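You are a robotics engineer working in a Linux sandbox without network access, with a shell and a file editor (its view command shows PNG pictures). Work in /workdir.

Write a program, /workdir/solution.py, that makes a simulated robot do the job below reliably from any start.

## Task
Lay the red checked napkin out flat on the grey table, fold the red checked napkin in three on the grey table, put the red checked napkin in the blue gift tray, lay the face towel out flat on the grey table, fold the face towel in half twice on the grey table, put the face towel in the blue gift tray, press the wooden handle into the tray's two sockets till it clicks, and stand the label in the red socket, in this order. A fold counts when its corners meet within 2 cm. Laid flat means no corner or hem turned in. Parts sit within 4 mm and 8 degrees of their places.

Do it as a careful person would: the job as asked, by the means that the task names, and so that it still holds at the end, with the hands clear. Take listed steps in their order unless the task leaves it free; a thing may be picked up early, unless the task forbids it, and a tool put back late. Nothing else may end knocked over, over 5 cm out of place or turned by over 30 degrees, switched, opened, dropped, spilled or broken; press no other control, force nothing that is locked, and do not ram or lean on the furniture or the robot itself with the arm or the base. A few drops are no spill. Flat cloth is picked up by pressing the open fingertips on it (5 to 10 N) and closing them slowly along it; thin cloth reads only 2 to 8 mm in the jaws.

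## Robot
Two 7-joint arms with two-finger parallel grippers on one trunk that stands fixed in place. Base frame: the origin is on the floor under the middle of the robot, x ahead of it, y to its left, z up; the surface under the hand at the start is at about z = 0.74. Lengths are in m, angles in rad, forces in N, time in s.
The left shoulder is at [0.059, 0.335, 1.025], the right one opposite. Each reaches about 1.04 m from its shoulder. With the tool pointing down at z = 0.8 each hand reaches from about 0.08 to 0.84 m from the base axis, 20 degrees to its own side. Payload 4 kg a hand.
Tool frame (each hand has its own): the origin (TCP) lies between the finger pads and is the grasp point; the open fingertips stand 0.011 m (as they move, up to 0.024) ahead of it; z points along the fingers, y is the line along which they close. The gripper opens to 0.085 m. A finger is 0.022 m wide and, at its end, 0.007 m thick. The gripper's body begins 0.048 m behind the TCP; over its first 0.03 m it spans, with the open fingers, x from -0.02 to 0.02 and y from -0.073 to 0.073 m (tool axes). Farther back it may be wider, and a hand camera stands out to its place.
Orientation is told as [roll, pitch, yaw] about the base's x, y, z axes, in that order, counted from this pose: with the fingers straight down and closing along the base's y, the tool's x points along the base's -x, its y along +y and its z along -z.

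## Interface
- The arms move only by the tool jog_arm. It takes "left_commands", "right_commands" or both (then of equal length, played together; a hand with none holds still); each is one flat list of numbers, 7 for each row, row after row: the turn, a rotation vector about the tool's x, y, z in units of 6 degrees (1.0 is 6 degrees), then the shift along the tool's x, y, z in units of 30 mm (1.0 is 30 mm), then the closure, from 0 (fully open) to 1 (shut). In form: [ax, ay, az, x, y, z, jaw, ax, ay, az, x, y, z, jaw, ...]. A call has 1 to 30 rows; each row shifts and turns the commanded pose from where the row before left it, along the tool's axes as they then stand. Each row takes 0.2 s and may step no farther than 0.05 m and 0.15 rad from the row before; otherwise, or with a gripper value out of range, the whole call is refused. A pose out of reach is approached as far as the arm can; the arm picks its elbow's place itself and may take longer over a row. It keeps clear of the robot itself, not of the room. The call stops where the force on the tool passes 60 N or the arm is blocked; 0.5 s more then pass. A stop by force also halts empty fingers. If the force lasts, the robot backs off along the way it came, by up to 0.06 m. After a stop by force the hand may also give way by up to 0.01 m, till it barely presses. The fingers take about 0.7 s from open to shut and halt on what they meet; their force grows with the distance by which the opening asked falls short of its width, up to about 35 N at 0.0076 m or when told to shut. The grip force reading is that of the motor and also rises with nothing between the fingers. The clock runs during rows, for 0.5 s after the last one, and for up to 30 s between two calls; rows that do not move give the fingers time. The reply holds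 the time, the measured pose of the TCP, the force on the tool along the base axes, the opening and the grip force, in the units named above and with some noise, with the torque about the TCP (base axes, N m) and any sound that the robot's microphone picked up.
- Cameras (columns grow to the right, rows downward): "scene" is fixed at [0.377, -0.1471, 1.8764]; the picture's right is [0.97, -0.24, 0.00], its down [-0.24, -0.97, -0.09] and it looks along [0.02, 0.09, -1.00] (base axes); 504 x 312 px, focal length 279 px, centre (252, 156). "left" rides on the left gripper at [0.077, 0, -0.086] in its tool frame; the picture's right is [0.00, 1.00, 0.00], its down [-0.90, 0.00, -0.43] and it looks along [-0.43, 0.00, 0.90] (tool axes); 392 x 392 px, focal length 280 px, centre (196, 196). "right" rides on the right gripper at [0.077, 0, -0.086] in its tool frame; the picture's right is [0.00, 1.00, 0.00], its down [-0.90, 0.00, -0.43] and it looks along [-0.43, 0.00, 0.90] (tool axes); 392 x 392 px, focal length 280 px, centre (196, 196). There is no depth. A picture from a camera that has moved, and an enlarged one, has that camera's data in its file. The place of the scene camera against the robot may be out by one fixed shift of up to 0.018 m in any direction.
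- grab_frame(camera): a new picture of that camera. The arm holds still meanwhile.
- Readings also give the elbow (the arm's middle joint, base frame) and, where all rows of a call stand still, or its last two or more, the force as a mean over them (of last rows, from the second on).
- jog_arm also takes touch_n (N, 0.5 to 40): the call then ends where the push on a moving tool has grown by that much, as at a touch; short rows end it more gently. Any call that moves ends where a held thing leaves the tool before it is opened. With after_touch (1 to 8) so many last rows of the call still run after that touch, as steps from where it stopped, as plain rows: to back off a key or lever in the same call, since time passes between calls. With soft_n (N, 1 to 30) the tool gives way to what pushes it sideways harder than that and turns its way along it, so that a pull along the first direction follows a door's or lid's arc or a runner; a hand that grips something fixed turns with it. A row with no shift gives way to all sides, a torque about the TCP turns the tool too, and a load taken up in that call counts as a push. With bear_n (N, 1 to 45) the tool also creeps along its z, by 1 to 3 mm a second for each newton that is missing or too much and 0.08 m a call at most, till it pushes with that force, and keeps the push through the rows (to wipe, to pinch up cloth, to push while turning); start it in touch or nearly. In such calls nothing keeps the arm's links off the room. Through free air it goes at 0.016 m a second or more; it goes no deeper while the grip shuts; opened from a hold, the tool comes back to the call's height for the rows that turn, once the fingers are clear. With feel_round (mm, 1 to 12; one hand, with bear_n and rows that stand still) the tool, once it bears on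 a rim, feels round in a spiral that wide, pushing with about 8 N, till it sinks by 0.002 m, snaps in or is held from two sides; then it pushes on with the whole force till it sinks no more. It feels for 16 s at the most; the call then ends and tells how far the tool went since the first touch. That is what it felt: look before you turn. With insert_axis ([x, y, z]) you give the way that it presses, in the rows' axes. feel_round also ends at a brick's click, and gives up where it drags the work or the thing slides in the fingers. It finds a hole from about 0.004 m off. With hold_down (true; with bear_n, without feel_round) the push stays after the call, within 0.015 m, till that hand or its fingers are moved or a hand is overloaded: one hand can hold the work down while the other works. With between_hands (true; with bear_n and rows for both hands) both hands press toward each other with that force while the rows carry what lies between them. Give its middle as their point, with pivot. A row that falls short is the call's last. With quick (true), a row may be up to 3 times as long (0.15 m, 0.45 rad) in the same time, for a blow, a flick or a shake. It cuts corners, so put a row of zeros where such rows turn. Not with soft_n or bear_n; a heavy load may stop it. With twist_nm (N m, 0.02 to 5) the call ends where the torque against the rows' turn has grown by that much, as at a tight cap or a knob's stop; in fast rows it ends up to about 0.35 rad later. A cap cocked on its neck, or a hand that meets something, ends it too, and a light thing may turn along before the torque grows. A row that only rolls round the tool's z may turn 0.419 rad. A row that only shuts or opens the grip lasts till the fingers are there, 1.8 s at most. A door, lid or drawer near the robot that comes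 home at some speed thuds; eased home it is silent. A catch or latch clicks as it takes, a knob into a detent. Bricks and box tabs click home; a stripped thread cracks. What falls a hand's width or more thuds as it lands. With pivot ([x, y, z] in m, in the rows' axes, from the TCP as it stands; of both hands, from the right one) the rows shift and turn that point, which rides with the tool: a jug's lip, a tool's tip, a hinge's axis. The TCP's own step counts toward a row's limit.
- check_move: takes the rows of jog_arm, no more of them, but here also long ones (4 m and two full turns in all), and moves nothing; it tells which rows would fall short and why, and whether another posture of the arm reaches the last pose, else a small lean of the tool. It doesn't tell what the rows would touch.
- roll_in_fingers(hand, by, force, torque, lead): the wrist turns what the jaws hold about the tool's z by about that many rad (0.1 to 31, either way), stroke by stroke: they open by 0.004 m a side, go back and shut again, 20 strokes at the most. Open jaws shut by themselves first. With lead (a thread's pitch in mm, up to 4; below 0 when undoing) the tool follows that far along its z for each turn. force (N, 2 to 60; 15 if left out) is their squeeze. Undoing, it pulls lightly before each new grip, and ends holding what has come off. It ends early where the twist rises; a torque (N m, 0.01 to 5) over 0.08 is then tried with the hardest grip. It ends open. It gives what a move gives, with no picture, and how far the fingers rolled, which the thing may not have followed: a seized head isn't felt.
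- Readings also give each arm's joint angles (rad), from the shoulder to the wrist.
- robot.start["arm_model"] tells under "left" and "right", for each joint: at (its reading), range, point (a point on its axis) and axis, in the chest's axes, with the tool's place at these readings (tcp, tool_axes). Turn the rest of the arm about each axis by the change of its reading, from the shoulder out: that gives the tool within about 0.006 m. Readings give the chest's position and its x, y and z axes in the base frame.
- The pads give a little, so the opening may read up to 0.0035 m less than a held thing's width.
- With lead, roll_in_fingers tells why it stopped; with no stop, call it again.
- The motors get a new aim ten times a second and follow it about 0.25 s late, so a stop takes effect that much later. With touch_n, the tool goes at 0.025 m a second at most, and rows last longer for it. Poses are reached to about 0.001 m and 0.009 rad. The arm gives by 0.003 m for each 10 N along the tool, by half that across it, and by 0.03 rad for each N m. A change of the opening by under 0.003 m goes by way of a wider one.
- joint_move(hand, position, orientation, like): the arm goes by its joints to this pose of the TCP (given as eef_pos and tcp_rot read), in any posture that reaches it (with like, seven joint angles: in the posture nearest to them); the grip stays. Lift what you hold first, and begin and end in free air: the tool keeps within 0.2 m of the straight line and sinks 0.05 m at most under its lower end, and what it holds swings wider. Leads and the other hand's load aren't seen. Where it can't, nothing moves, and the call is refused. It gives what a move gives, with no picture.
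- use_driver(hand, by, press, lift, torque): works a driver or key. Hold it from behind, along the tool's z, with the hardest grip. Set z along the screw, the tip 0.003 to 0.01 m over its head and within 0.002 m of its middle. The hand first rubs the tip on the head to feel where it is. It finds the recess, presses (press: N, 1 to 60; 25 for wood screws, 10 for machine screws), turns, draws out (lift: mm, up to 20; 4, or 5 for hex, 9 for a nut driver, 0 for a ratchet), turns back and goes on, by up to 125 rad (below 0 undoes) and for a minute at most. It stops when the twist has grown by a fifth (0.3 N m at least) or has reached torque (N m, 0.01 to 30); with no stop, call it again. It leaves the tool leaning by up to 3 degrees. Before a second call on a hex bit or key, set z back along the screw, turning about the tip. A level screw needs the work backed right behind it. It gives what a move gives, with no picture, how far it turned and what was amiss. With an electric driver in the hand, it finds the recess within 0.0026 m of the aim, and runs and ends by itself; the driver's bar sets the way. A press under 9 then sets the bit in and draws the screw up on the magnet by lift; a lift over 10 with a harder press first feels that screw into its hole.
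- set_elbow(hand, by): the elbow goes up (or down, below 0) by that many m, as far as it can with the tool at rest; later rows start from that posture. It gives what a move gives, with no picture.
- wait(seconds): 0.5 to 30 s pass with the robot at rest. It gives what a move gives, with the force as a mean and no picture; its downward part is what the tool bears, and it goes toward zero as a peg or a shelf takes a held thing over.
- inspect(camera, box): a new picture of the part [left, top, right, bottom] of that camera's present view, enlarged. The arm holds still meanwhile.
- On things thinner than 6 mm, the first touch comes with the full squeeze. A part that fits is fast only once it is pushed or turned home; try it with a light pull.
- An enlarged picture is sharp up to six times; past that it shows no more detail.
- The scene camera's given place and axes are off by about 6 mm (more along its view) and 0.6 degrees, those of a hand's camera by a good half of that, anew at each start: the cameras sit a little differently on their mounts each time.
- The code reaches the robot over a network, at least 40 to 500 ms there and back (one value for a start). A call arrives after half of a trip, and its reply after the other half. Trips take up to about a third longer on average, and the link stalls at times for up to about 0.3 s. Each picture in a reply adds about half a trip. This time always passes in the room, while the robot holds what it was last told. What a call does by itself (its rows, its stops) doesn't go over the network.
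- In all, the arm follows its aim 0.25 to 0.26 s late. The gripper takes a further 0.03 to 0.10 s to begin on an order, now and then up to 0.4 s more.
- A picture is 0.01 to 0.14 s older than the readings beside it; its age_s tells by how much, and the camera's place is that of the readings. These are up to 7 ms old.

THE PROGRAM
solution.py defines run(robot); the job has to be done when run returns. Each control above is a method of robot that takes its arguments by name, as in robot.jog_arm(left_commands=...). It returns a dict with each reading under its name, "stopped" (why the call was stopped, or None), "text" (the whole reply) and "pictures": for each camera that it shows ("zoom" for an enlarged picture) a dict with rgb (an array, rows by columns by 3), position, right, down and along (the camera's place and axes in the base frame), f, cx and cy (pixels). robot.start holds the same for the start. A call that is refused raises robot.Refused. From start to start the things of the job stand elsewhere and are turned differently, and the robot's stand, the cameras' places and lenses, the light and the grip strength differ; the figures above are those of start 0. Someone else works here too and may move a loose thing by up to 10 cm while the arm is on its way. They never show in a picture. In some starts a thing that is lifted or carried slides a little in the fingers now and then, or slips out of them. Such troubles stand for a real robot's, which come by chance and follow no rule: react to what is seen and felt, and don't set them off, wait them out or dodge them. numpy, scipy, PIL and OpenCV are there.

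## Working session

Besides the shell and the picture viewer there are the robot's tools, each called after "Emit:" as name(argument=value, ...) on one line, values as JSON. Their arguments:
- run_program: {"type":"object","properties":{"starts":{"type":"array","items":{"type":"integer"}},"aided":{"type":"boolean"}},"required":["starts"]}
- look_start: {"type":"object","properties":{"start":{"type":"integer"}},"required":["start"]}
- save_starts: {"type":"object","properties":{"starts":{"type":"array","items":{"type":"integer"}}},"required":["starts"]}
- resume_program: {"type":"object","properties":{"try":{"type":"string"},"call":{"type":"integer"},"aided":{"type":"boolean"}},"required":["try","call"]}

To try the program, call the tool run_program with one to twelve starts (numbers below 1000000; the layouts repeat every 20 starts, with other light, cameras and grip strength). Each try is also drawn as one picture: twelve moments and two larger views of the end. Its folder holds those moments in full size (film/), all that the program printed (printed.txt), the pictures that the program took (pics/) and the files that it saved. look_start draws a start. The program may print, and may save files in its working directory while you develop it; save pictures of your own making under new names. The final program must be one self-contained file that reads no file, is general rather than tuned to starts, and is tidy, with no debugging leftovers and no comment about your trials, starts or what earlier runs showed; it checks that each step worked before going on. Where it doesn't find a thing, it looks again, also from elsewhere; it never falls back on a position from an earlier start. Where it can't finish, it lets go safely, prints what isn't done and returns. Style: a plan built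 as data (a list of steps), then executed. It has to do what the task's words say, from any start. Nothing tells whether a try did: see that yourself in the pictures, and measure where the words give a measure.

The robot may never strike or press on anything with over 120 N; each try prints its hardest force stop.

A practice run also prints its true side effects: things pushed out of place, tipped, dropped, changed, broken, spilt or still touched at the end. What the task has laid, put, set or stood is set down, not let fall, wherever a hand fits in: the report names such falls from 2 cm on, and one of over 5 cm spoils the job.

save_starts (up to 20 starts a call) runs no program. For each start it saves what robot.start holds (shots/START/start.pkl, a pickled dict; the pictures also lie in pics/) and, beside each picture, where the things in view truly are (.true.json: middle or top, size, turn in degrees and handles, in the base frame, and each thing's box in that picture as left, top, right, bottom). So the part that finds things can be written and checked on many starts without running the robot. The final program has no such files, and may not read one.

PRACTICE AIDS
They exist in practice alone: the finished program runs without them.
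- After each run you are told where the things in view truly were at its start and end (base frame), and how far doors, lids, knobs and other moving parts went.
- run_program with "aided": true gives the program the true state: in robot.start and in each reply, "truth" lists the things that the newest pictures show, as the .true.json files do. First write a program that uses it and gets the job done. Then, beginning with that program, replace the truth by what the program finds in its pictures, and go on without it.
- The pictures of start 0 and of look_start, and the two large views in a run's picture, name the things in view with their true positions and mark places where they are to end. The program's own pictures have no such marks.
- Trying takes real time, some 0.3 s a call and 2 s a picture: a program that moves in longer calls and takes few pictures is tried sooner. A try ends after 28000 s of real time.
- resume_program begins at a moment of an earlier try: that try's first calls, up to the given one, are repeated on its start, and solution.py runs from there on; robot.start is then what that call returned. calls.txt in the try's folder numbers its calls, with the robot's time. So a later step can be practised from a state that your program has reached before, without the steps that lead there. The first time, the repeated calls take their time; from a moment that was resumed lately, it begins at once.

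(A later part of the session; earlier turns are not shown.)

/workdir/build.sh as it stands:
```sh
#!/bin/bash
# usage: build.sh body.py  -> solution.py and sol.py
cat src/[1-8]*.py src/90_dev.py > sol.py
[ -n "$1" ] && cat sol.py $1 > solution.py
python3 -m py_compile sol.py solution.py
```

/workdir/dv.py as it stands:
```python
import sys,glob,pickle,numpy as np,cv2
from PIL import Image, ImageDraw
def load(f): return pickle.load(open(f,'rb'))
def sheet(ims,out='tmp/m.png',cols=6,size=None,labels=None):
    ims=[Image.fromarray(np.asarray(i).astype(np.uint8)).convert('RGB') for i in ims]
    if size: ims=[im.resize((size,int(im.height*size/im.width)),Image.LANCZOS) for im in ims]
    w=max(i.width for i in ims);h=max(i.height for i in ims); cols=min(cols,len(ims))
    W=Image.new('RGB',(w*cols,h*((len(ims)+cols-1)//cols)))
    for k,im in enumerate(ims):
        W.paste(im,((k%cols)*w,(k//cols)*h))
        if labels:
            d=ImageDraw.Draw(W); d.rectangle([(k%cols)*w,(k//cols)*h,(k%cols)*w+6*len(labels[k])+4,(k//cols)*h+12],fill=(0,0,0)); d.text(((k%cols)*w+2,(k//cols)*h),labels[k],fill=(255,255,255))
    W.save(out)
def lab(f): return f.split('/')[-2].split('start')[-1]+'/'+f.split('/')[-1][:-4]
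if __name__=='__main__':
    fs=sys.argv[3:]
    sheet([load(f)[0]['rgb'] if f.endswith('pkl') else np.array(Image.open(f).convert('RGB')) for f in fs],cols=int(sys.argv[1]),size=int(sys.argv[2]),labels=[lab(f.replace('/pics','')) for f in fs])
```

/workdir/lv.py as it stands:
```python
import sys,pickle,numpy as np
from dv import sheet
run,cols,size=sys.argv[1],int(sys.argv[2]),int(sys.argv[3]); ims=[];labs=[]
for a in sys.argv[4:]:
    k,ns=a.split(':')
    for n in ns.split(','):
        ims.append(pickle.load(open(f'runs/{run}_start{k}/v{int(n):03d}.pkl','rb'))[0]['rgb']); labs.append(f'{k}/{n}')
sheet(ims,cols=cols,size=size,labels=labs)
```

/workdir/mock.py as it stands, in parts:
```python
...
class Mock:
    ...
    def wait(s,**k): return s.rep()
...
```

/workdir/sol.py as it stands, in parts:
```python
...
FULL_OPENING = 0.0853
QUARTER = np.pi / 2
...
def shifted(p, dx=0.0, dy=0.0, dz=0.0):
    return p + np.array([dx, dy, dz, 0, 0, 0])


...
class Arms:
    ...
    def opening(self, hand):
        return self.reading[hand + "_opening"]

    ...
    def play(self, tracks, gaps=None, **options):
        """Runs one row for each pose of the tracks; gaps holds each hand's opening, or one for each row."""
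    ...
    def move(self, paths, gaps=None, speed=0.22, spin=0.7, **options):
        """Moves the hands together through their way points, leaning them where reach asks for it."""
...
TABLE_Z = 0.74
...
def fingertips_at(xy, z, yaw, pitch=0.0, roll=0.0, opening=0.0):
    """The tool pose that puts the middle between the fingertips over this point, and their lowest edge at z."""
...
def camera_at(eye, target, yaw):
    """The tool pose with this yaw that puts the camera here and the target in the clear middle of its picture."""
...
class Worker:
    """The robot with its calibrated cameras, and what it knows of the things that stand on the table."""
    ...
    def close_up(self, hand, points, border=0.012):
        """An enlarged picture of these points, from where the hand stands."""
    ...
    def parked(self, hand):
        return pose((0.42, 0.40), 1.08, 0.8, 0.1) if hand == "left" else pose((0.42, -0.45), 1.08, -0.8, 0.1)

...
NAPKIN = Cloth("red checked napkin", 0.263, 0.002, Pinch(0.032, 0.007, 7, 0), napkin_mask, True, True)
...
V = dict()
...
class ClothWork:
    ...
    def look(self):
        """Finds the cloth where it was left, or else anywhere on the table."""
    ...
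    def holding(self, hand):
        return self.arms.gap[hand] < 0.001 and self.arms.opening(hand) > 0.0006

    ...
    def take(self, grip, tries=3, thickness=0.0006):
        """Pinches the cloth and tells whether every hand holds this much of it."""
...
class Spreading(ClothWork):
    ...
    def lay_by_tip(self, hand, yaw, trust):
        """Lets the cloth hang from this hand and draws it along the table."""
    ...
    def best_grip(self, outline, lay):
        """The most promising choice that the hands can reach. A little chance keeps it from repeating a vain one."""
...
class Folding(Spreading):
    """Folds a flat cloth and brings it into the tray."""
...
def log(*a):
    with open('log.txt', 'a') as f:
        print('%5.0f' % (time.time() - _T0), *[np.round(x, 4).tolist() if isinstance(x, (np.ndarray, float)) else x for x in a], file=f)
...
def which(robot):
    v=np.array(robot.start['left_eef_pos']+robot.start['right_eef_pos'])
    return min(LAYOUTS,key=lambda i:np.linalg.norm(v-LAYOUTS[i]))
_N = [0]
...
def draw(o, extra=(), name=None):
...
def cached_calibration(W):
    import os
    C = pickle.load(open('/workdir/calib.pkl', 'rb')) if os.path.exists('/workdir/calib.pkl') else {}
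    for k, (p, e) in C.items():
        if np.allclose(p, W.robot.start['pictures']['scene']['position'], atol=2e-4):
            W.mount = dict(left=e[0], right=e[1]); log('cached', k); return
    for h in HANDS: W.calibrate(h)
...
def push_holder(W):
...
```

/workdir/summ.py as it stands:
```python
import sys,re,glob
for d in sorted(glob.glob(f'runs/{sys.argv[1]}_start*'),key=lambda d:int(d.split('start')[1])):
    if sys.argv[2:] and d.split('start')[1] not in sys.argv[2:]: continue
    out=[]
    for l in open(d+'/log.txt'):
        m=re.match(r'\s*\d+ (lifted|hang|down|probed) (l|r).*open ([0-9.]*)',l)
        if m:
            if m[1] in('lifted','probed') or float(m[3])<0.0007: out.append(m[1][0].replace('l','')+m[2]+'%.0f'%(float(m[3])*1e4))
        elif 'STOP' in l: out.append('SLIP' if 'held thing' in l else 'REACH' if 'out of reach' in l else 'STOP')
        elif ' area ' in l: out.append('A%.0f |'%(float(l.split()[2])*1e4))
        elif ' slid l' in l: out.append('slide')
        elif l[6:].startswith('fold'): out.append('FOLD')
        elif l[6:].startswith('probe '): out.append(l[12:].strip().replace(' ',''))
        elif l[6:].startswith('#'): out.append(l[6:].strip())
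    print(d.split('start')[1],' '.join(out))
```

View /workdir/tmp/m.png

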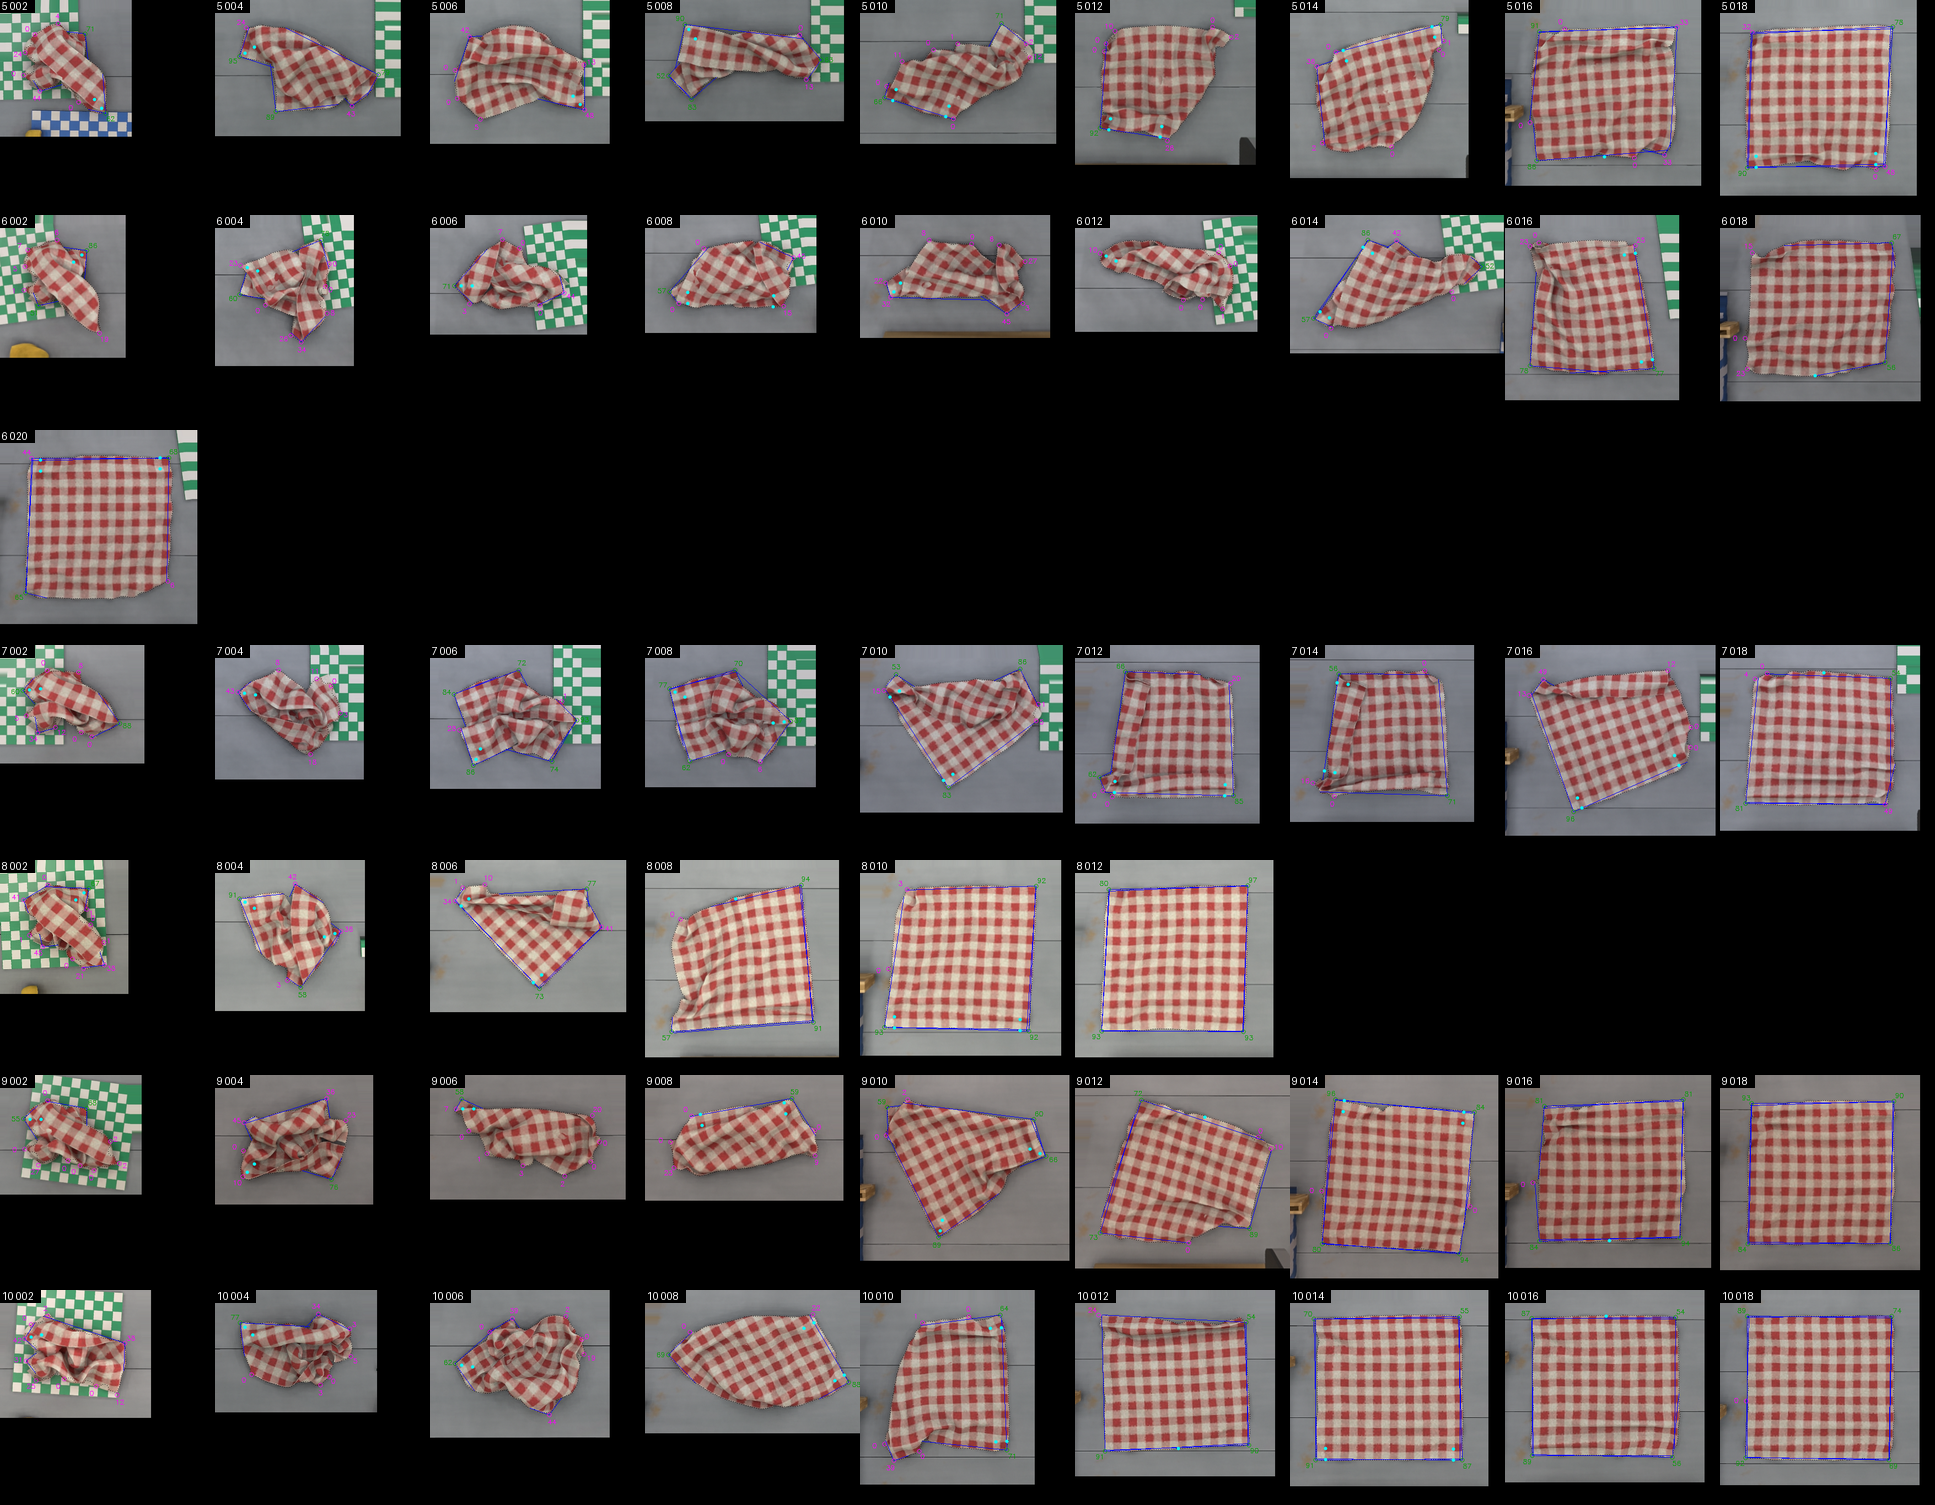

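```bash
cd /workdir && for r in 013 014 015 016 017 019; do echo "== $r $(ls runs/${r}_start*/o_*.png 2>/dev/null | wc -l)"; python3 summ.py $r 2>/dev/null | cut -c1-420; done
```

```text
== 013 96
0 l32 A284 | l102 A275 | l65 A284 | l52 r33 A427 | l56 r69 A603 | l34 r60 A634 | l30 r40 A652 |
1 l40 A361 | l89 r28 SLIP dr1 A631 | l84 r50 A651 | l47 r86 A669 | l46 r48 A655 | l63 r63 A664 | l64 r43 A673 |
2 l44 A337 | l65 A308 | l75 A258 | l70 r69 A339 | l32 r69 A300 | l61 r61 A584 | l60 r43 A762 |
3 l34 A141 | l24 A243 | l30 r23 A292 | l72 r24 A222 | r20 A176 | l21 r17 A259 | l88 r23 A445 |
4 l67 A327 | l114 A302 | l1 r37 A309 | l79 r65 A338 | l44 r34 A759 | l40 r59 A719 | l39 r41 A677 |
5 l20 A258 | r20 A301 | l22 A276 | r19 A214 | l20 A267 | l23 A239 | l18 A283 |
6 l35 A144 | l36 A139 | l24 A231 | l21 r25 A318 | l29 r19 A308 | l92 r21 A477 | l18 r20 A575 |
7 l83 A197 | l26 r32 A197 | r25 A164 | l27 A216 | l28 A240 | l22 A204 | l29 r27 A134 |
8 l66 A156 | SLIP l0 A159 | l33 A204 | l19 A216 | l33 A167 | l26 r20 A196 | l27 A310 |
9 l34 A177 | l31 A224 | l27 A193 | l27 A235 | l27 r24 A202 | l26 A201 | l23 r20 A213 |
10 l28 A108 | l69 A148 | l25 A212 | l20 A217 | l24 A191 | l38 A129 | l74 A208 |
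11 l30 A142 | l21 A224 | l25 r26 A220 | l18 A328 | r19 A248 | l32 A253 | l29 A229 |
== 014 96
0 l30 r0 A374 | l0 A405 | l42 r38 A344 | l37 r19 SLIP hr0 A281 | l30 r69 A551 | l24 r28 A754 | l29 r24 A749 |
1 l57 r22 SLIP hr1 A326 | l32 r38 A428 | l39 r37 A751 | l42 r0 A766 | l41 r46 A766 | l26 r35 A758 | l39 r20 A758 |
2 l44 r2 A368 | l59 r45 A407 | l38 r40 A635 | l42 r45 A759 | l42 r41 A758 | l44 r39 A753 | l43 r38 A758 |
3 l18 A249 | l19 r15 A301 | SLIP l17 r0 A319 | l17 r13 A652 | l0 r17 A669 | l17 r16 A619 | SLIP l0 r1 A630 |
4 l23 A253 | l14 A344 | l0 r15 A333 | SLIP l0 r18 A325 | l20 r21 A401 | l23 r14 A638 | l18 r1 A646 |
5 l21 A253 | l2 A260 | l21 A323 | r22 A226 | l16 A157 | l14 A278 | l16 r14 A492 |
6 l0 A138 | l21 A169 | l20 A246 | l0 A252 | l20 r22 A321 | r2 A334 | r21 A428 |
7 l18 A264 | r17 A354 | r14 A318 | r19 A421 | l1 r1 A414 | l18 r22 A510 | l22 r17 A655 |
8 l25 A190 | l1 A197 | l1 A202 | l19 A224 | r16 A246 | l82 r20 hl1 A175 | l5 A181 |
9 l16 r15 A201 | l0 A195 | l0 A192 | l17 r6 A179 | l12 r20 SLIP A193 | l26 A205 | l1 A214 |
10 l19 A275 | r17 A285 | l18 A338 | l18 r17 A377 | l22 r12 A436 | l18 r17 A645 | l16 r0 A657 |
11 l25 A194 | l0 A209 | l17 A321 | l20 r18 A632 | l18 r21 A687 | l14 r16 A663 | l0 r13 A664 |
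== 015 2
11 A383 | slide A433 |
== 016 0
1 
== 017 111
0 A372 | l75 r2 r45 A748 | slide A773 | FOLD l36 r36 A384 | (0.035,0.01,7,0)0True l40 pl40 (0.045,-0.006,8,0)1True l72 pl72 (0.045,-0.006,16,0.13)0True r66 pr66 A384 | FOLD l45 r69 A175 |
1 A363 | SLIP l45 r0 r0 r3 A389 | l47 r0 r0 SLIP r0 A401 | l42 r8 A409 | l37 r38 A715 | slide A762 | l40 r42 A753 | FOLD l42 r39 A393 | (0.05,0.012,10,0)0True l100 pl100 (0.045,-0.006,8,0.13)1True l72 pl72 (0.04,0.01,20,0)0True r40 pr40 A388 | FOLD l85 r80 REACH A181 |
2 A383 | l45 r1 r41 SLIP hr0 A399 | l41 r65 A513 | l47 r0 r55 SLIP hr0 A340 | l67 r81 A359 | l35 r46 A748 | FOLD l38 r41 A391 | (0.045,-0.006,8,0)0True l104 pl104 (0.045,-0.006,16,0.13)1True l79 pl76 (0.035,0.01,7,0)0True r42 pr42 A384 | FOLD REACH l0 r0 l75 r108 A212 |
3 A380 | SLIP l35 r0 r49 A697 | slide A773 | FOLD l35 r41 A395 | (0.045,-0.006,16,0.13)1True l43 pl43 (0.035,0.01,7,0)0True l39 pl39 (0.045,-0.006,8,0)1True r66 pr66 A393 | FOLD A393 |
4 A388 | l45 r0 r35 A405 | l33 r39 A757 | FOLD l37 r67 REACH REACH REACH A389 | (0.04,0.01,20,0)1True l86 pl82 (0.05,0.012,10,0)0True l86 pl86 (0.045,-0.006,8,0.13)1True REACH REACH REACH r3 pr3 REACH REACH REACH A389 | FOLD REACH REACH l1 r0 REACH REACH l1 r1 REACH REACH l1 r0 REACH REACH REACH A355 |
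5 A383 | l37 r11 SLIP hl2 hr0 A80 | l0 l0 l35 A331 | l73 r0 r52 A352 | l41 r42 A505 | l41 r36 A566 | REACH l37 r35 A762 | FOLD l43 r31 A377 | (0.035,0.01,7,0)1True l46 pl46 (0.045,-0.006,8,0)0True l85 pl85 (0.045,-0.006,16,0.13)1True r78 pr78 A376 | FOLD l105 r80 A169 |
6 A135 | l0 l0 l1 A127 | l0 l20 A189 | r19 A217 | r1 r23 A210 | l0 r16 l17 A317 | l0 r16 l19 A217 | l19 r1 r18 A643 | slide A682 | FOLD l23 r21 A422 | FOLD l22 r0 r22 A193 | (0.035,0.01,7,0)1True l24 pl24 (0.045,-0.006,8,0.13)1False A190 |
7 A134 | l15 A196 | l23 A247 | l17 A321 | l25 r0 r20 A419 | l21 r18 A564 | SLIP l1 r9 l10 hl0 hr5 A198 | l20 r21 A276 | l19 r21 A238 | l28 r20 A274 | l12 r25 A457 |
8 A131 | l15 A208 | l29 A355 | l0 r16 l18 A590 | l0 r2 l19 r21 A552 | l14 r15 A643 | slide A688 | l15 r20 SLIP dl2 A665 | slide A694 | l6 r0 l19 r23 A603 | l18 r14 A634 |
9 A131 | l23 A238 | l14 r18 A256 | l0 r21 l26 A487 | l97 r14
10 A161 | l19 A296 | l18 r23 A337 | l17 r16 A448 | SLIP l13 r1 r18 A622 | slide A685 | SLIP l2 r0 l18 r0 r18 A520 | l20 r18 A556 | l19 r13 A625 | slide A694 | SLIP l0 r15 l20 A642 | FOLD l20 r14 A413 | FOLD l16 r13 A190 | (0.045,-0.006,16,0.13)1True l77 pl76 (0.05,0.012,10,0)1True r28 pr28 A176 |
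11 A148 | l19 A218 | l22 r15 A594 | l15 r17 A649 | slide A684 | l18 r17 A642 | slide A699 | l16 r0 r13 A638 | slide A691 | FOLD l16 r16 A453 | FOLD A459 | (0.04,0.01,20,0)1True l16 pl16 (0.045,-0.006,8,0)1True r13 pr13 A434 |
== 019 143
0 A373 | l41 r0 r39 SLIP hr0 A341 | l38 r0 r11 SLIP hr2 A336 | l42 r29 A686 | slide A744 | # wipe [0.3723, -0.2258] 0.0378 True True A745 | # wipe [0.3723, -0.2275] 0.0375 True True A744 | # wipe [0.3741, -0.2293] 0.0378 True True A743 | # wipe [0.3741, -0.2292] 0.0372 True True A742 | FOLD l46 r0 r25 A385 | FOLD A384 | r68 r77 #held [[0.605, -0.223, 0.776], [0.6, 0.026, 0.755], [0.466, 0.021, 0.754], [0.505, -0.245,
1 A364 | SLIP l45 r0 SLIP r0 r37 A754 | slide A777 | FOLD l38 r41 A391 | FOLD l98 r68 A199 | r99 #held [[0.581, -0.094, 0.761], [0.601, 0.036, 0.761], [0.464, 0.029, 0.767], [0.473, -0.088, 0.769]] top 0.787 A202 |
2 A383 | l47 r0 r43 A747 | slide A764 | # wipe [0.6026, 0.0165] 0.0165 True True A763 | # wipe [0.6067, 0.0161] 0.0131 True True A762 | # wipe [0.6078, 0.015] 0.0123 True True A763 | # wipe [0.6091, 0.0155] 0.0112 True True A762 | l40 r41 A754 | slide A764 | FOLD A763 | FOLD l44 r59 l54 l43 A740 | r69 r60 #held [[0.664, -0.246, 0.743], [0.679, 0.014, 0.748], [0.412, 0.024, 0.745], [0.431, -0.25, 0.743]] top 0.767 A27
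3 A380 | SLIP l36 r0 r46 A747 | slide A773 | FOLD l42 r42 A389 | FOLD l59 r78 A207 | r112 #held [[0.6, 0.047, 0.748], [0.465, 0.05, 0.766], [0.461, -0.079, 0.761], [0.573, -0.093, 0.769]] top 0.783 A198 |
4 A130 | l13 A301 | l16 r20 A481 | l23 r24 A615 | A614 | A614 | l20 r22 A659 | A660 | A660 | l20 r20 A648 | A648 | A649 | l28 r25 A624 | #gave up
5 A141 | l17 A196 | l22 A212 | l28 A210 | r21 A275 | l19 r19 A599 | REACH l19 r23 A500 | REACH l16 r21 STOP A234 | r26 A250 | l45 r32 A221 | l28 A335 | r23 A349 | l19 r15 A295 | #gave up
6 A135 | l0 l0 l0 A122 | l30 A243 | l22 A286 | l21 r20 A241 | REACH l15 r24 REACH A324 | l28 r34 A248 | r22 A179 | l26 A219 | l23 A263 | l23 A303 | r20 A390 | l20 r22 A355 | #gave up
7 A134 | l20 A238 | l16 A362 | l21 r17 A260 | l18 r19 A664 | slide A689 | # wipe [0.3492, 0.0082] 0.0193 True True A690 | # wipe [0.3491, 0.0112] 0.02 True True A690 | # wipe [0.3491, 0.0109] 0.02 True True A682 | # wipe [0.3271, 0.027] 0.0158 True True A628 | slide A693 | REACH l1 r0 l16 r0 r25 A519 | l19 r15 A672 | FOLD l20 r20 A257 | #long (0.045, -0.006, 8, 0.08) l94 r76 #held [[0.546, -0.24, 0.741], [0.53, 0.015
8 A131 | l31 A181 | l14 A315 | l19 r0 r1 r0 A308 | r17 A271 | r19 A282 | l36 r20 A368 | l20 r15 A341 | l19 r20 A634 | A634 | A634 | l20 r18 A631 | A631 | #gave up
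9 A131 | l17 A201 | l25 A216 | l23 A201 | l21 A307 | l13 r20 A288 | l33 r25 A479 | REACH l23 r26 STOP STOP A214 | l20 A198 | l29 A211 | l26 A238 | l14 A201 | l23 A218 | #gave up
10 A161 | l25 A188 | l20 A238 | l22 r24 A366 | l20 r15 A567 | l21 r24 A457 | l28 r17 A469 | l26 r14 A448 | l42 r26 A343 | l22 r21 A547 | l14 r21 A559 | l23 r15 A335 | l19 r18 SLIP A283 | #gave up
11 A148 | l25 A215 | l21 r18 A313 | l8 r17 A168 | r26 A158 | l76 A221 | r23 A263 | l21 r31 A258 | l18 r0 r19 A342 | r20 A348 | l14 r13 A407 | l22 r22 A547 | l21 r20 A564 | #gave up
```

```bash
cd /workdir && for r in 001 002 003 004 005 006 007 008 009 010 011 012; do for d in $(ls -d runs/${r}_start* | head -2); do echo "$d: $(ls $d | grep -vE 'calls|printed|solution|log.txt|film' | tr '\n' ' ' | cut -c1-260)"; done; done; ls old
```

```text
runs/002_start1: pics 
runs/003_start0: a.pkl b.pkl c.pkl d.pkl e.pkl e2.pkl f.pkl g.pkl g2.pkl h.pkl i.pkl j.pkl 
runs/004_start0: a.pkl b0.pkl b1.pkl b2.pkl 
runs/005_start0: a.pkl a2.pkl a3.pkl c.pkl c2.pkl 
runs/005_start1: a.pkl a2.pkl a3.pkl c.pkl c2.pkl 
runs/006_start1: 
runs/006_start6: 
runs/007_start3: v1.pkl v2.pkl v3.pkl 
runs/008_start0: holder.pkl holder2.pkl mats.pkl napkin.pkl towel.pkl tray.pkl tray2.pkl tray3.pkl tray4.pkl trayz.pkl 
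runs/008_start13: holder.pkl holder2.pkl mats.pkl napkin.pkl towel.pkl tray.pkl tray2.pkl tray3.pkl tray4.pkl trayz.pkl 
runs/009_start0: o_002.png o_004.png o_006.png o_008.png o_010.png v001.pkl v002.pkl v003.pkl v004.pkl v005.pkl v006.pkl v007.pkl v008.pkl v009.pkl v010.pkl 
runs/009_start1: o_002.png v001.pkl v002.pkl 
runs/010_start0: v001.pkl v002.pkl v003.pkl v004.pkl v005.pkl v006.pkl v007.pkl v008.pkl v009.pkl v010.pkl v011.pkl v012.pkl 
runs/010_start3: v001.pkl v002.pkl v003.pkl v004.pkl v005.pkl v006.pkl v007.pkl v008.pkl v009.pkl v010.pkl v011.pkl v012.pkl 
runs/011_start3: v001.pkl v002.pkl v003.pkl v004.pkl v005.pkl v006.pkl v007.pkl v008.pkl v009.pkl v010.pkl v011.pkl v012.pkl v013.pkl v014.pkl v015.pkl v016.pkl v017.pkl v018.pkl v019.pkl v020.pkl v021.pkl v022.pkl v023.pkl v024.pkl 
runs/012_start0: o_018.png v001.pkl v002.pkl v003.pkl v004.pkl v005.pkl v006.pkl v007.pkl v008.pkl v009.pkl v010.pkl v011.pkl v012.pkl v013.pkl v014.pkl v015.pkl v016.pkl v017.pkl v018.pkl v019.pkl v020.pkl 
runs/012_start1: o_018.png v001.pkl v002.pkl v003.pkl v004.pkl v005.pkl v006.pkl v007.pkl v008.pkl v009.pkl v010.pkl v011.pkl v012.pkl v013.pkl v014.pkl v015.pkl v016.pkl v017.pkl v018.pkl v019.pkl v020.pkl 
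body_017.py
body_019.py
body_021.py
src_014
src_018
src_019
src_021ls: cannot access 'runs/001_start*': No such file or directory
```

```bash
cd /workdir && ls -d runs/01[012]*; sed -n '/^@guarded/,$p' runs/012_start0/solution.py | head -50; ls runs/012_start3 runs/012_start4 2>/dev/null | head -5; python3 lv.py 011 8 235 3:1,2,3,4,5,6,7,8,9,10,11,12,13,14,15,16,17,18,19,20,21,22,23,24
```

```text
runs/010_start0
runs/010_start3
runs/010_start9
runs/011_start3
runs/012_start0
runs/012_start1
runs/012_start10
runs/012_start11
runs/012_start2
runs/012_start3
runs/012_start4
runs/012_start5
runs/012_start6
runs/012_start7
runs/012_start8
runs/012_start9
runs/012_start3:
calls.txt
film.png
log.txt
o_018.png
```

View /workdir/tmp/m.png

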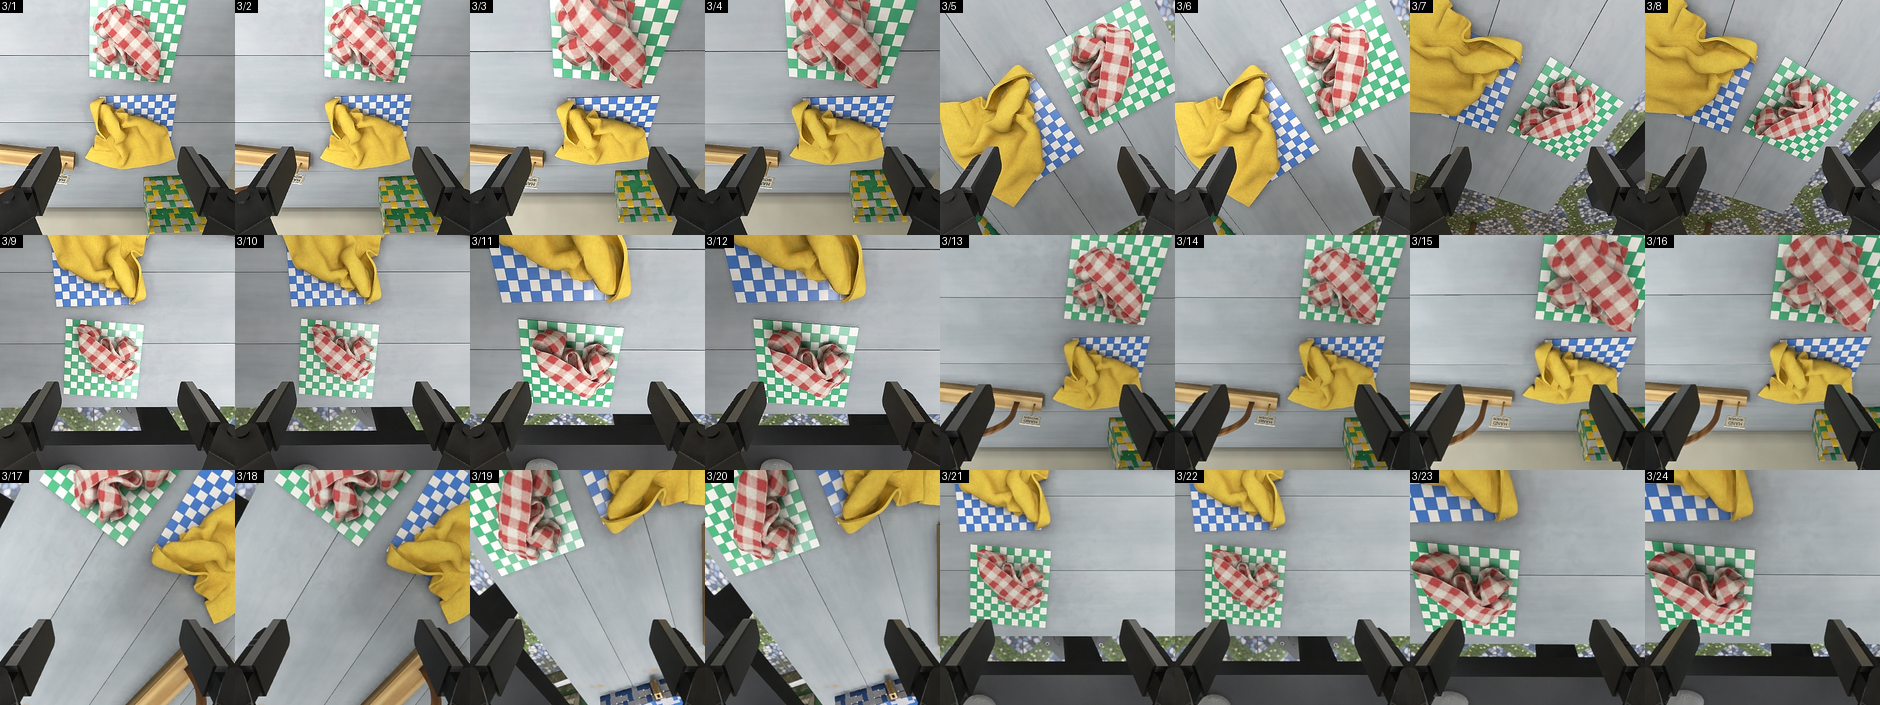

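```bash
cd /workdir && cat > body.py <<'EOF'
@guarded
def run(robot):
    W=Worker(robot); A=W.arms; k=which(robot)
    cached_calibration(W); push_holder(W)
    F=Folding(W,NAPKIN); F.at=np.array((0.42,0.22)); V.update(tipshake=0,hemshake=0)
    o=F.look(); g,_,_=F.best_grip(o,None)
    if not F.take(g): return log('#miss')
    h='left'; top=fingertips_at((0.45,0.0),TABLE_Z+0.45,0.3); here=A.aim[h]
    eye=camera_at(np.array([0.45,-0.42,1.12]),np.array([0.45,0,1.02]),-QUARTER)
    A.move({'right':eye},{'right':FULL_OPENING})
    A.move({h:[shifted(here,dz=0.3),top]},speed=0.2)
    def pic(t): W.close_up('right',[(0.45,0,1.2),(0.45,0,0.8)]); log('#'+t,_N[0],A.opening(h))
    pic('hang'); robot.wait(seconds=4); pic('wait')
    def rows(ds): A.play({h:[top+np.array(d) for d in ds]+[top]*6},quick=True)
    S=dict(vert=[(0,0,s*0.07,0,0,0) for s in (1,-1)*3],
           side=[(s*0.07,0,0,0,0,0) for s in (1,-1)*3],
           swing=[(s,0,0,0,0,0) for s in (0.12,0.12,0,-0.12,-0.12,0,0.12,0.12,0,-0.12,-0.12)],
           spin=[(0,0,0,s,0,0) for s in (0.4,0.8,1.2,0.8,0.4,0,0.4,0.8,1.2,0.8,0.4)])
    names=list(S); names=names[k%4:]+names[:k%4]
    for n in names:
        rows(S[n]); pic(n)
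        if not F.holding(h): return
    A.move({'right':W.parked('right')})
    lay=F.lay_by_tip(h,0.3,1); o=F.look(); draw(o,[],'o')
EOF
./build.sh body.py; python3 mock.py 11 runs/017_start11/v018.pkl && grep -A8 -E '#|Trace' /tmp/mock/log.txt | cut -c1-200 | head -20
```

```text
    1 #hang 4 0.009
    1 #wait 5 0.009
    1 #spin 6 0.009
    1 #vert 7 0.009
    1 #side 8 0.009
    1 #swing 9 0.009
    1 hang left t 0.0 p [0.45, -0.285, 1.14, 0.3, -0.118, -0.439] err [-0.0, -0.1, -0.3, -0.0, -0.0, -0.0] F [-0.1, -0.7, -1.0] open 0.009 q [-0.1, 0.4, -0.6, 1.4, 0.2, 1.4, 2.7]  
    2 area 0.0671 len [0.2641, 0.2604, 0.2547, 0.255] fault [0.0034, 0.0073, 0.0073, 0.0034] mid [0.444, -0.1167] True
    2 true (67 -249 z50) (-250 59 z4) (-149 57 z5) (-125 128 z19) [[0.495, 0.263, 0.79], [0.358, 0.264, 0.744], [0.36, 0.163, 0.745], [0.432, 0.142, 0.759]] top 0.812
```

Emit:
run_program(starts=[4,5,6,7,9,10], aided=true)

```text
start 4: the program ran to its end; ended at 75 s after 34 calls; force stops 0; side effects: none; picture: runs/022_start4/film.png
truly, at the start (base frame, m): red checked napkin middle [0.412, 0.219, 0.768]; grey table top [0.605, -0.1, 0.74], turned -90.0 degrees; blue gift tray top [0.5, -0.415, 0.743], turned -90.0 degrees; face towel middle [0.636, 0.223, 0.76]; label middle [0.588, 0.031, 0.79], turned -76.0 degrees; tray handle middle [0.623, -0.124, 0.819], turned -76.0 degrees; trimmings holder middle [0.62, -0.1, 0.752], turned -76.0 degrees; gift tray middle [0.492, -0.415, 0.769], turned -90.0 degrees; woven table mat middle [0.398, 0.238, 0.741], turned -82.0 degrees; woven table mat middle [0.648, 0.201, 0.741], turned -81.0 degrees
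truly, at the end (base frame, m): red checked napkin middle [0.493, -0.049, 0.753]; grey table top [0.605, -0.1, 0.74], turned -90.0 degrees; blue gift tray top [0.5, -0.415, 0.743], turned -90.0 degrees; face towel middle [0.636, 0.223, 0.76]; label middle [0.766, 0.03, 0.79], turned -90.0 degrees; tray handle middle [0.763, -0.128, 0.818], turned -90.0 degrees; woven table mat middle [0.398, 0.238, 0.741], turned -82.0 degrees; woven table mat middle [0.648, 0.201, 0.741], turned -81.0 degrees

start 5: the program ran to its end; ended at 76 s after 34 calls; force stops 0; side effects: none; picture: runs/022_start5/film.png
truly, at the start (base frame, m): red checked napkin middle [0.413, 0.225, 0.768]; grey table top [0.605, -0.1, 0.74], turned -90.0 degrees; blue gift tray top [0.5, -0.415, 0.743], turned -90.0 degrees; face towel middle [0.636, 0.222, 0.76]; label middle [0.663, 0.043, 0.79], turned -114.0 degrees; tray handle middle [0.597, -0.102, 0.819], turned -114.0 degrees; trimmings holder middle [0.609, -0.081, 0.752], turned -114.0 degrees; gift tray middle [0.492, -0.415, 0.769], turned -90.0 degrees; woven table mat middle [0.383, 0.155, 0.741], turned -89.0 degrees; woven table mat middle [0.595, 0.257, 0.741], turned -91.0 degrees
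truly, at the end (base frame, m): red checked napkin middle [0.461, -0.057, 0.75]; grey table top [0.605, -0.1, 0.74], turned -90.0 degrees; blue gift tray top [0.5, -0.415, 0.743], turned -90.0 degrees; face towel middle [0.636, 0.222, 0.76]; label middle [0.767, 0.022, 0.79], turned -90.0 degrees; tray handle middle [0.763, -0.136, 0.818], turned -90.0 degrees; woven table mat middle [0.595, 0.257, 0.741], turned -91.0 degrees; woven table mat middle [0.38, 0.15, 0.741], turned -90.0 degrees

start 6: the program ran to its end; ended at 67 s after 34 calls; force stops 0; side effects: none; picture: runs/022_start6/film.png
truly, at the start (base frame, m): red checked napkin middle [0.411, 0.219, 0.767]; grey table top [0.605, -0.1, 0.74], turned -90.0 degrees; blue gift tray top [0.5, -0.415, 0.743], turned -90.0 degrees; face towel middle [0.637, 0.22, 0.759]; label middle [0.555, 0.065, 0.79], turned -82.0 degrees; tray handle middle [0.575, -0.092, 0.819], turned -82.0 degrees; woven table mat middle [0.396, 0.118, 0.741], turned -82.0 degrees; trimmings holder middle [0.575, -0.068, 0.752], turned -82.0 degrees; gift tray middle [0.492, -0.415, 0.769], turned -90.0 degrees; woven table mat middle [0.654, 0.216, 0.741], turned -93.0 degrees
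truly, at the end (base frame, m): red checked napkin middle [0.459, 0.008, 0.756]; grey table top [0.605, -0.1, 0.74], turned -90.0 degrees; blue gift tray top [0.5, -0.415, 0.743], turned -90.0 degrees; face towel middle [0.637, 0.22, 0.759]; label middle [0.765, 0.03, 0.79], turned -90.0 degrees; tray handle middle [0.763, -0.128, 0.818], turned -90.0 degrees; woven table mat middle [0.397, 0.116, 0.741], turned -83.0 degrees; woven table mat middle [0.654, 0.216, 0.741], turned -93.0 degrees

start 7: the program ran to its end; ended at 72 s after 34 calls; force stops 0; side effects: none; picture: runs/022_start7/film.png
truly, at the start (base frame, m): red checked napkin middle [0.401, 0.225, 0.764]; grey table top [0.605, -0.1, 0.74], turned -90.0 degrees; blue gift tray top [0.5, -0.415, 0.743], turned -90.0 degrees; face towel middle [0.636, 0.224, 0.762]; label middle [0.648, 0.065, 0.79], turned -92.0 degrees; tray handle middle [0.638, -0.094, 0.819], turned -92.0 degrees; trimmings holder middle [0.642, -0.07, 0.752], turned -92.0 degrees; woven table mat middle [0.387, 0.127, 0.741], turned -90.0 degrees; gift tray middle [0.492, -0.415, 0.769], turned -90.0 degrees; woven table mat middle [0.651, 0.221, 0.741], turned -98.0 degrees
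truly, at the end (base frame, m): red checked napkin middle [0.426, -0.102, 0.749]; grey table top [0.605, -0.1, 0.74], turned -90.0 degrees; blue gift tray top [0.5, -0.415, 0.743], turned -90.0 degrees; face towel middle [0.636, 0.224, 0.762]; label middle [0.767, 0.033, 0.79], turned -90.0 degrees; tray handle middle [0.763, -0.125, 0.818], turned -90.0 degrees; woven table mat middle [0.387, 0.127, 0.741], turned -90.0 degrees; woven table mat middle [0.651, 0.221, 0.741], turned -98.0 degrees

start 9: the program ran to its end; ended at 68 s after 34 calls; force stops 0; side effects: none; picture: runs/022_start9/film.png
truly, at the start (base frame, m): red checked napkin middle [0.409, 0.225, 0.765]; grey table top [0.605, -0.1, 0.74], turned -90.0 degrees; blue gift tray top [0.5, -0.415, 0.743], turned -90.0 degrees; face towel middle [0.636, 0.224, 0.762]; label middle [0.52, 0.059, 0.79], turned -75.0 degrees; tray handle middle [0.559, -0.095, 0.819], turned -75.0 degrees; woven table mat middle [0.403, 0.247, 0.741], turned -97.0 degrees; woven table mat middle [0.633, 0.237, 0.741], turned -92.0 degrees; trimmings holder middle [0.556, -0.071, 0.752], turned -75.0 degrees; gift tray middle [0.492, -0.415, 0.769], turned -90.0 degrees; woven caddy middle [0.84, 0.39, 0.795], turned -86.0 degrees
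truly, at the end (base frame, m): red checked napkin middle [0.466, -0.109, 0.753]; grey table top [0.605, -0.1, 0.74], turned -90.0 degrees; blue gift tray top [0.5, -0.415, 0.743], turned -90.0 degrees; face towel middle [0.636, 0.224, 0.762]; label middle [0.765, 0.035, 0.79], turned -89.0 degrees; tray handle middle [0.762, -0.123, 0.818], turned -90.0 degrees; woven table mat middle [0.403, 0.248, 0.741], turned -97.0 degrees; woven table mat middle [0.633, 0.237, 0.741], turned -92.0 degrees

start 10: the program ran to its end; ended at 65 s after 34 calls; force stops 0; side effects: none; picture: runs/022_start10/film.png
truly, at the start (base frame, m): red checked napkin middle [0.405, 0.227, 0.764]; grey table top [0.605, -0.1, 0.74], turned -90.0 degrees; blue gift tray top [0.5, -0.415, 0.743], turned -90.0 degrees; face towel middle [0.636, 0.223, 0.759]; label middle [0.565, 0.017, 0.79], turned -86.0 degrees; tray handle middle [0.572, -0.142, 0.819], turned -86.0 degrees; woven table mat middle [0.389, 0.226, 0.741], turned -94.0 degrees; trimmings holder middle [0.573, -0.117, 0.752], turned -86.0 degrees; woven table mat middle [0.643, 0.23, 0.741], turned -81.0 degrees; gift tray middle [0.492, -0.415, 0.769], turned -90.0 degrees
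truly, at the end (base frame, m): red checked napkin middle [0.462, -0.126, 0.748]; grey table top [0.605, -0.1, 0.74], turned -90.0 degrees; blue gift tray top [0.5, -0.415, 0.743], turned -90.0 degrees; face towel middle [0.636, 0.223, 0.759]; label middle [0.767, 0.022, 0.79], turned -90.0 degrees; tray handle middle [0.764, -0.136, 0.818], turned -90.0 degrees; woven table mat middle [0.389, 0.226, 0.741], turned -94.0 degrees; woven table mat middle [0.643, 0.23, 0.741], turned -81.0 degrees
```

```bash
cd /workdir; python3 summ.py 022; python3 lv.py 022 8 235 4:2,3,4,5,6,7,8,10 5:2,3,4,5,6,7,8,10 6:2,3,4,5,6,7,8,10 7:2,3,4,5,6,7,8,10 9:2,3,4,5,6,7,8,10 10:2,3,4,5,6,7,8,10
```

```text
4 A129 | l19 #hang 3 0.0019 #wait 4 0.0019 REACH #vert 5 0.0019 REACH #side 6 0.0019 REACH #swing 7 0.0019 #spin 8 0.0019 A198 |
5 A141 | l18 #hang 3 0.0018 #wait 4 0.0018 REACH #side 5 0.0018 REACH #swing 6 0.0018 #spin 7 0.0018 REACH #vert 8 0.0018 A335 |
6 A135 | l32 #hang 3 0.0036 #wait 4 0.0036 REACH #swing 5 0.0036 #spin 6 0.0035 REACH #vert 7 0.0035 REACH #side 8 0.0035 A153 |
7 A134 | l20 #hang 3 0.002 #wait 4 0.002 #spin 5 0.002 REACH #vert 6 0.002 REACH #side 7 0.002 REACH #swing 8 0.002 A287 |
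9 A131 | l17 #hang 3 0.0017 #wait 4 0.0017 REACH #side 5 0.0017 REACH #swing 6 0.0017 #spin 7 0.0017 REACH #vert 8 0.0017 A291 |
10 A161 | l20 #hang 3 0.002 #wait 4 0.002 REACH #swing 5 0.002 #spin 6 0.002 REACH #vert 7 0.002 REACH #side 8 0.002 A246 |
```

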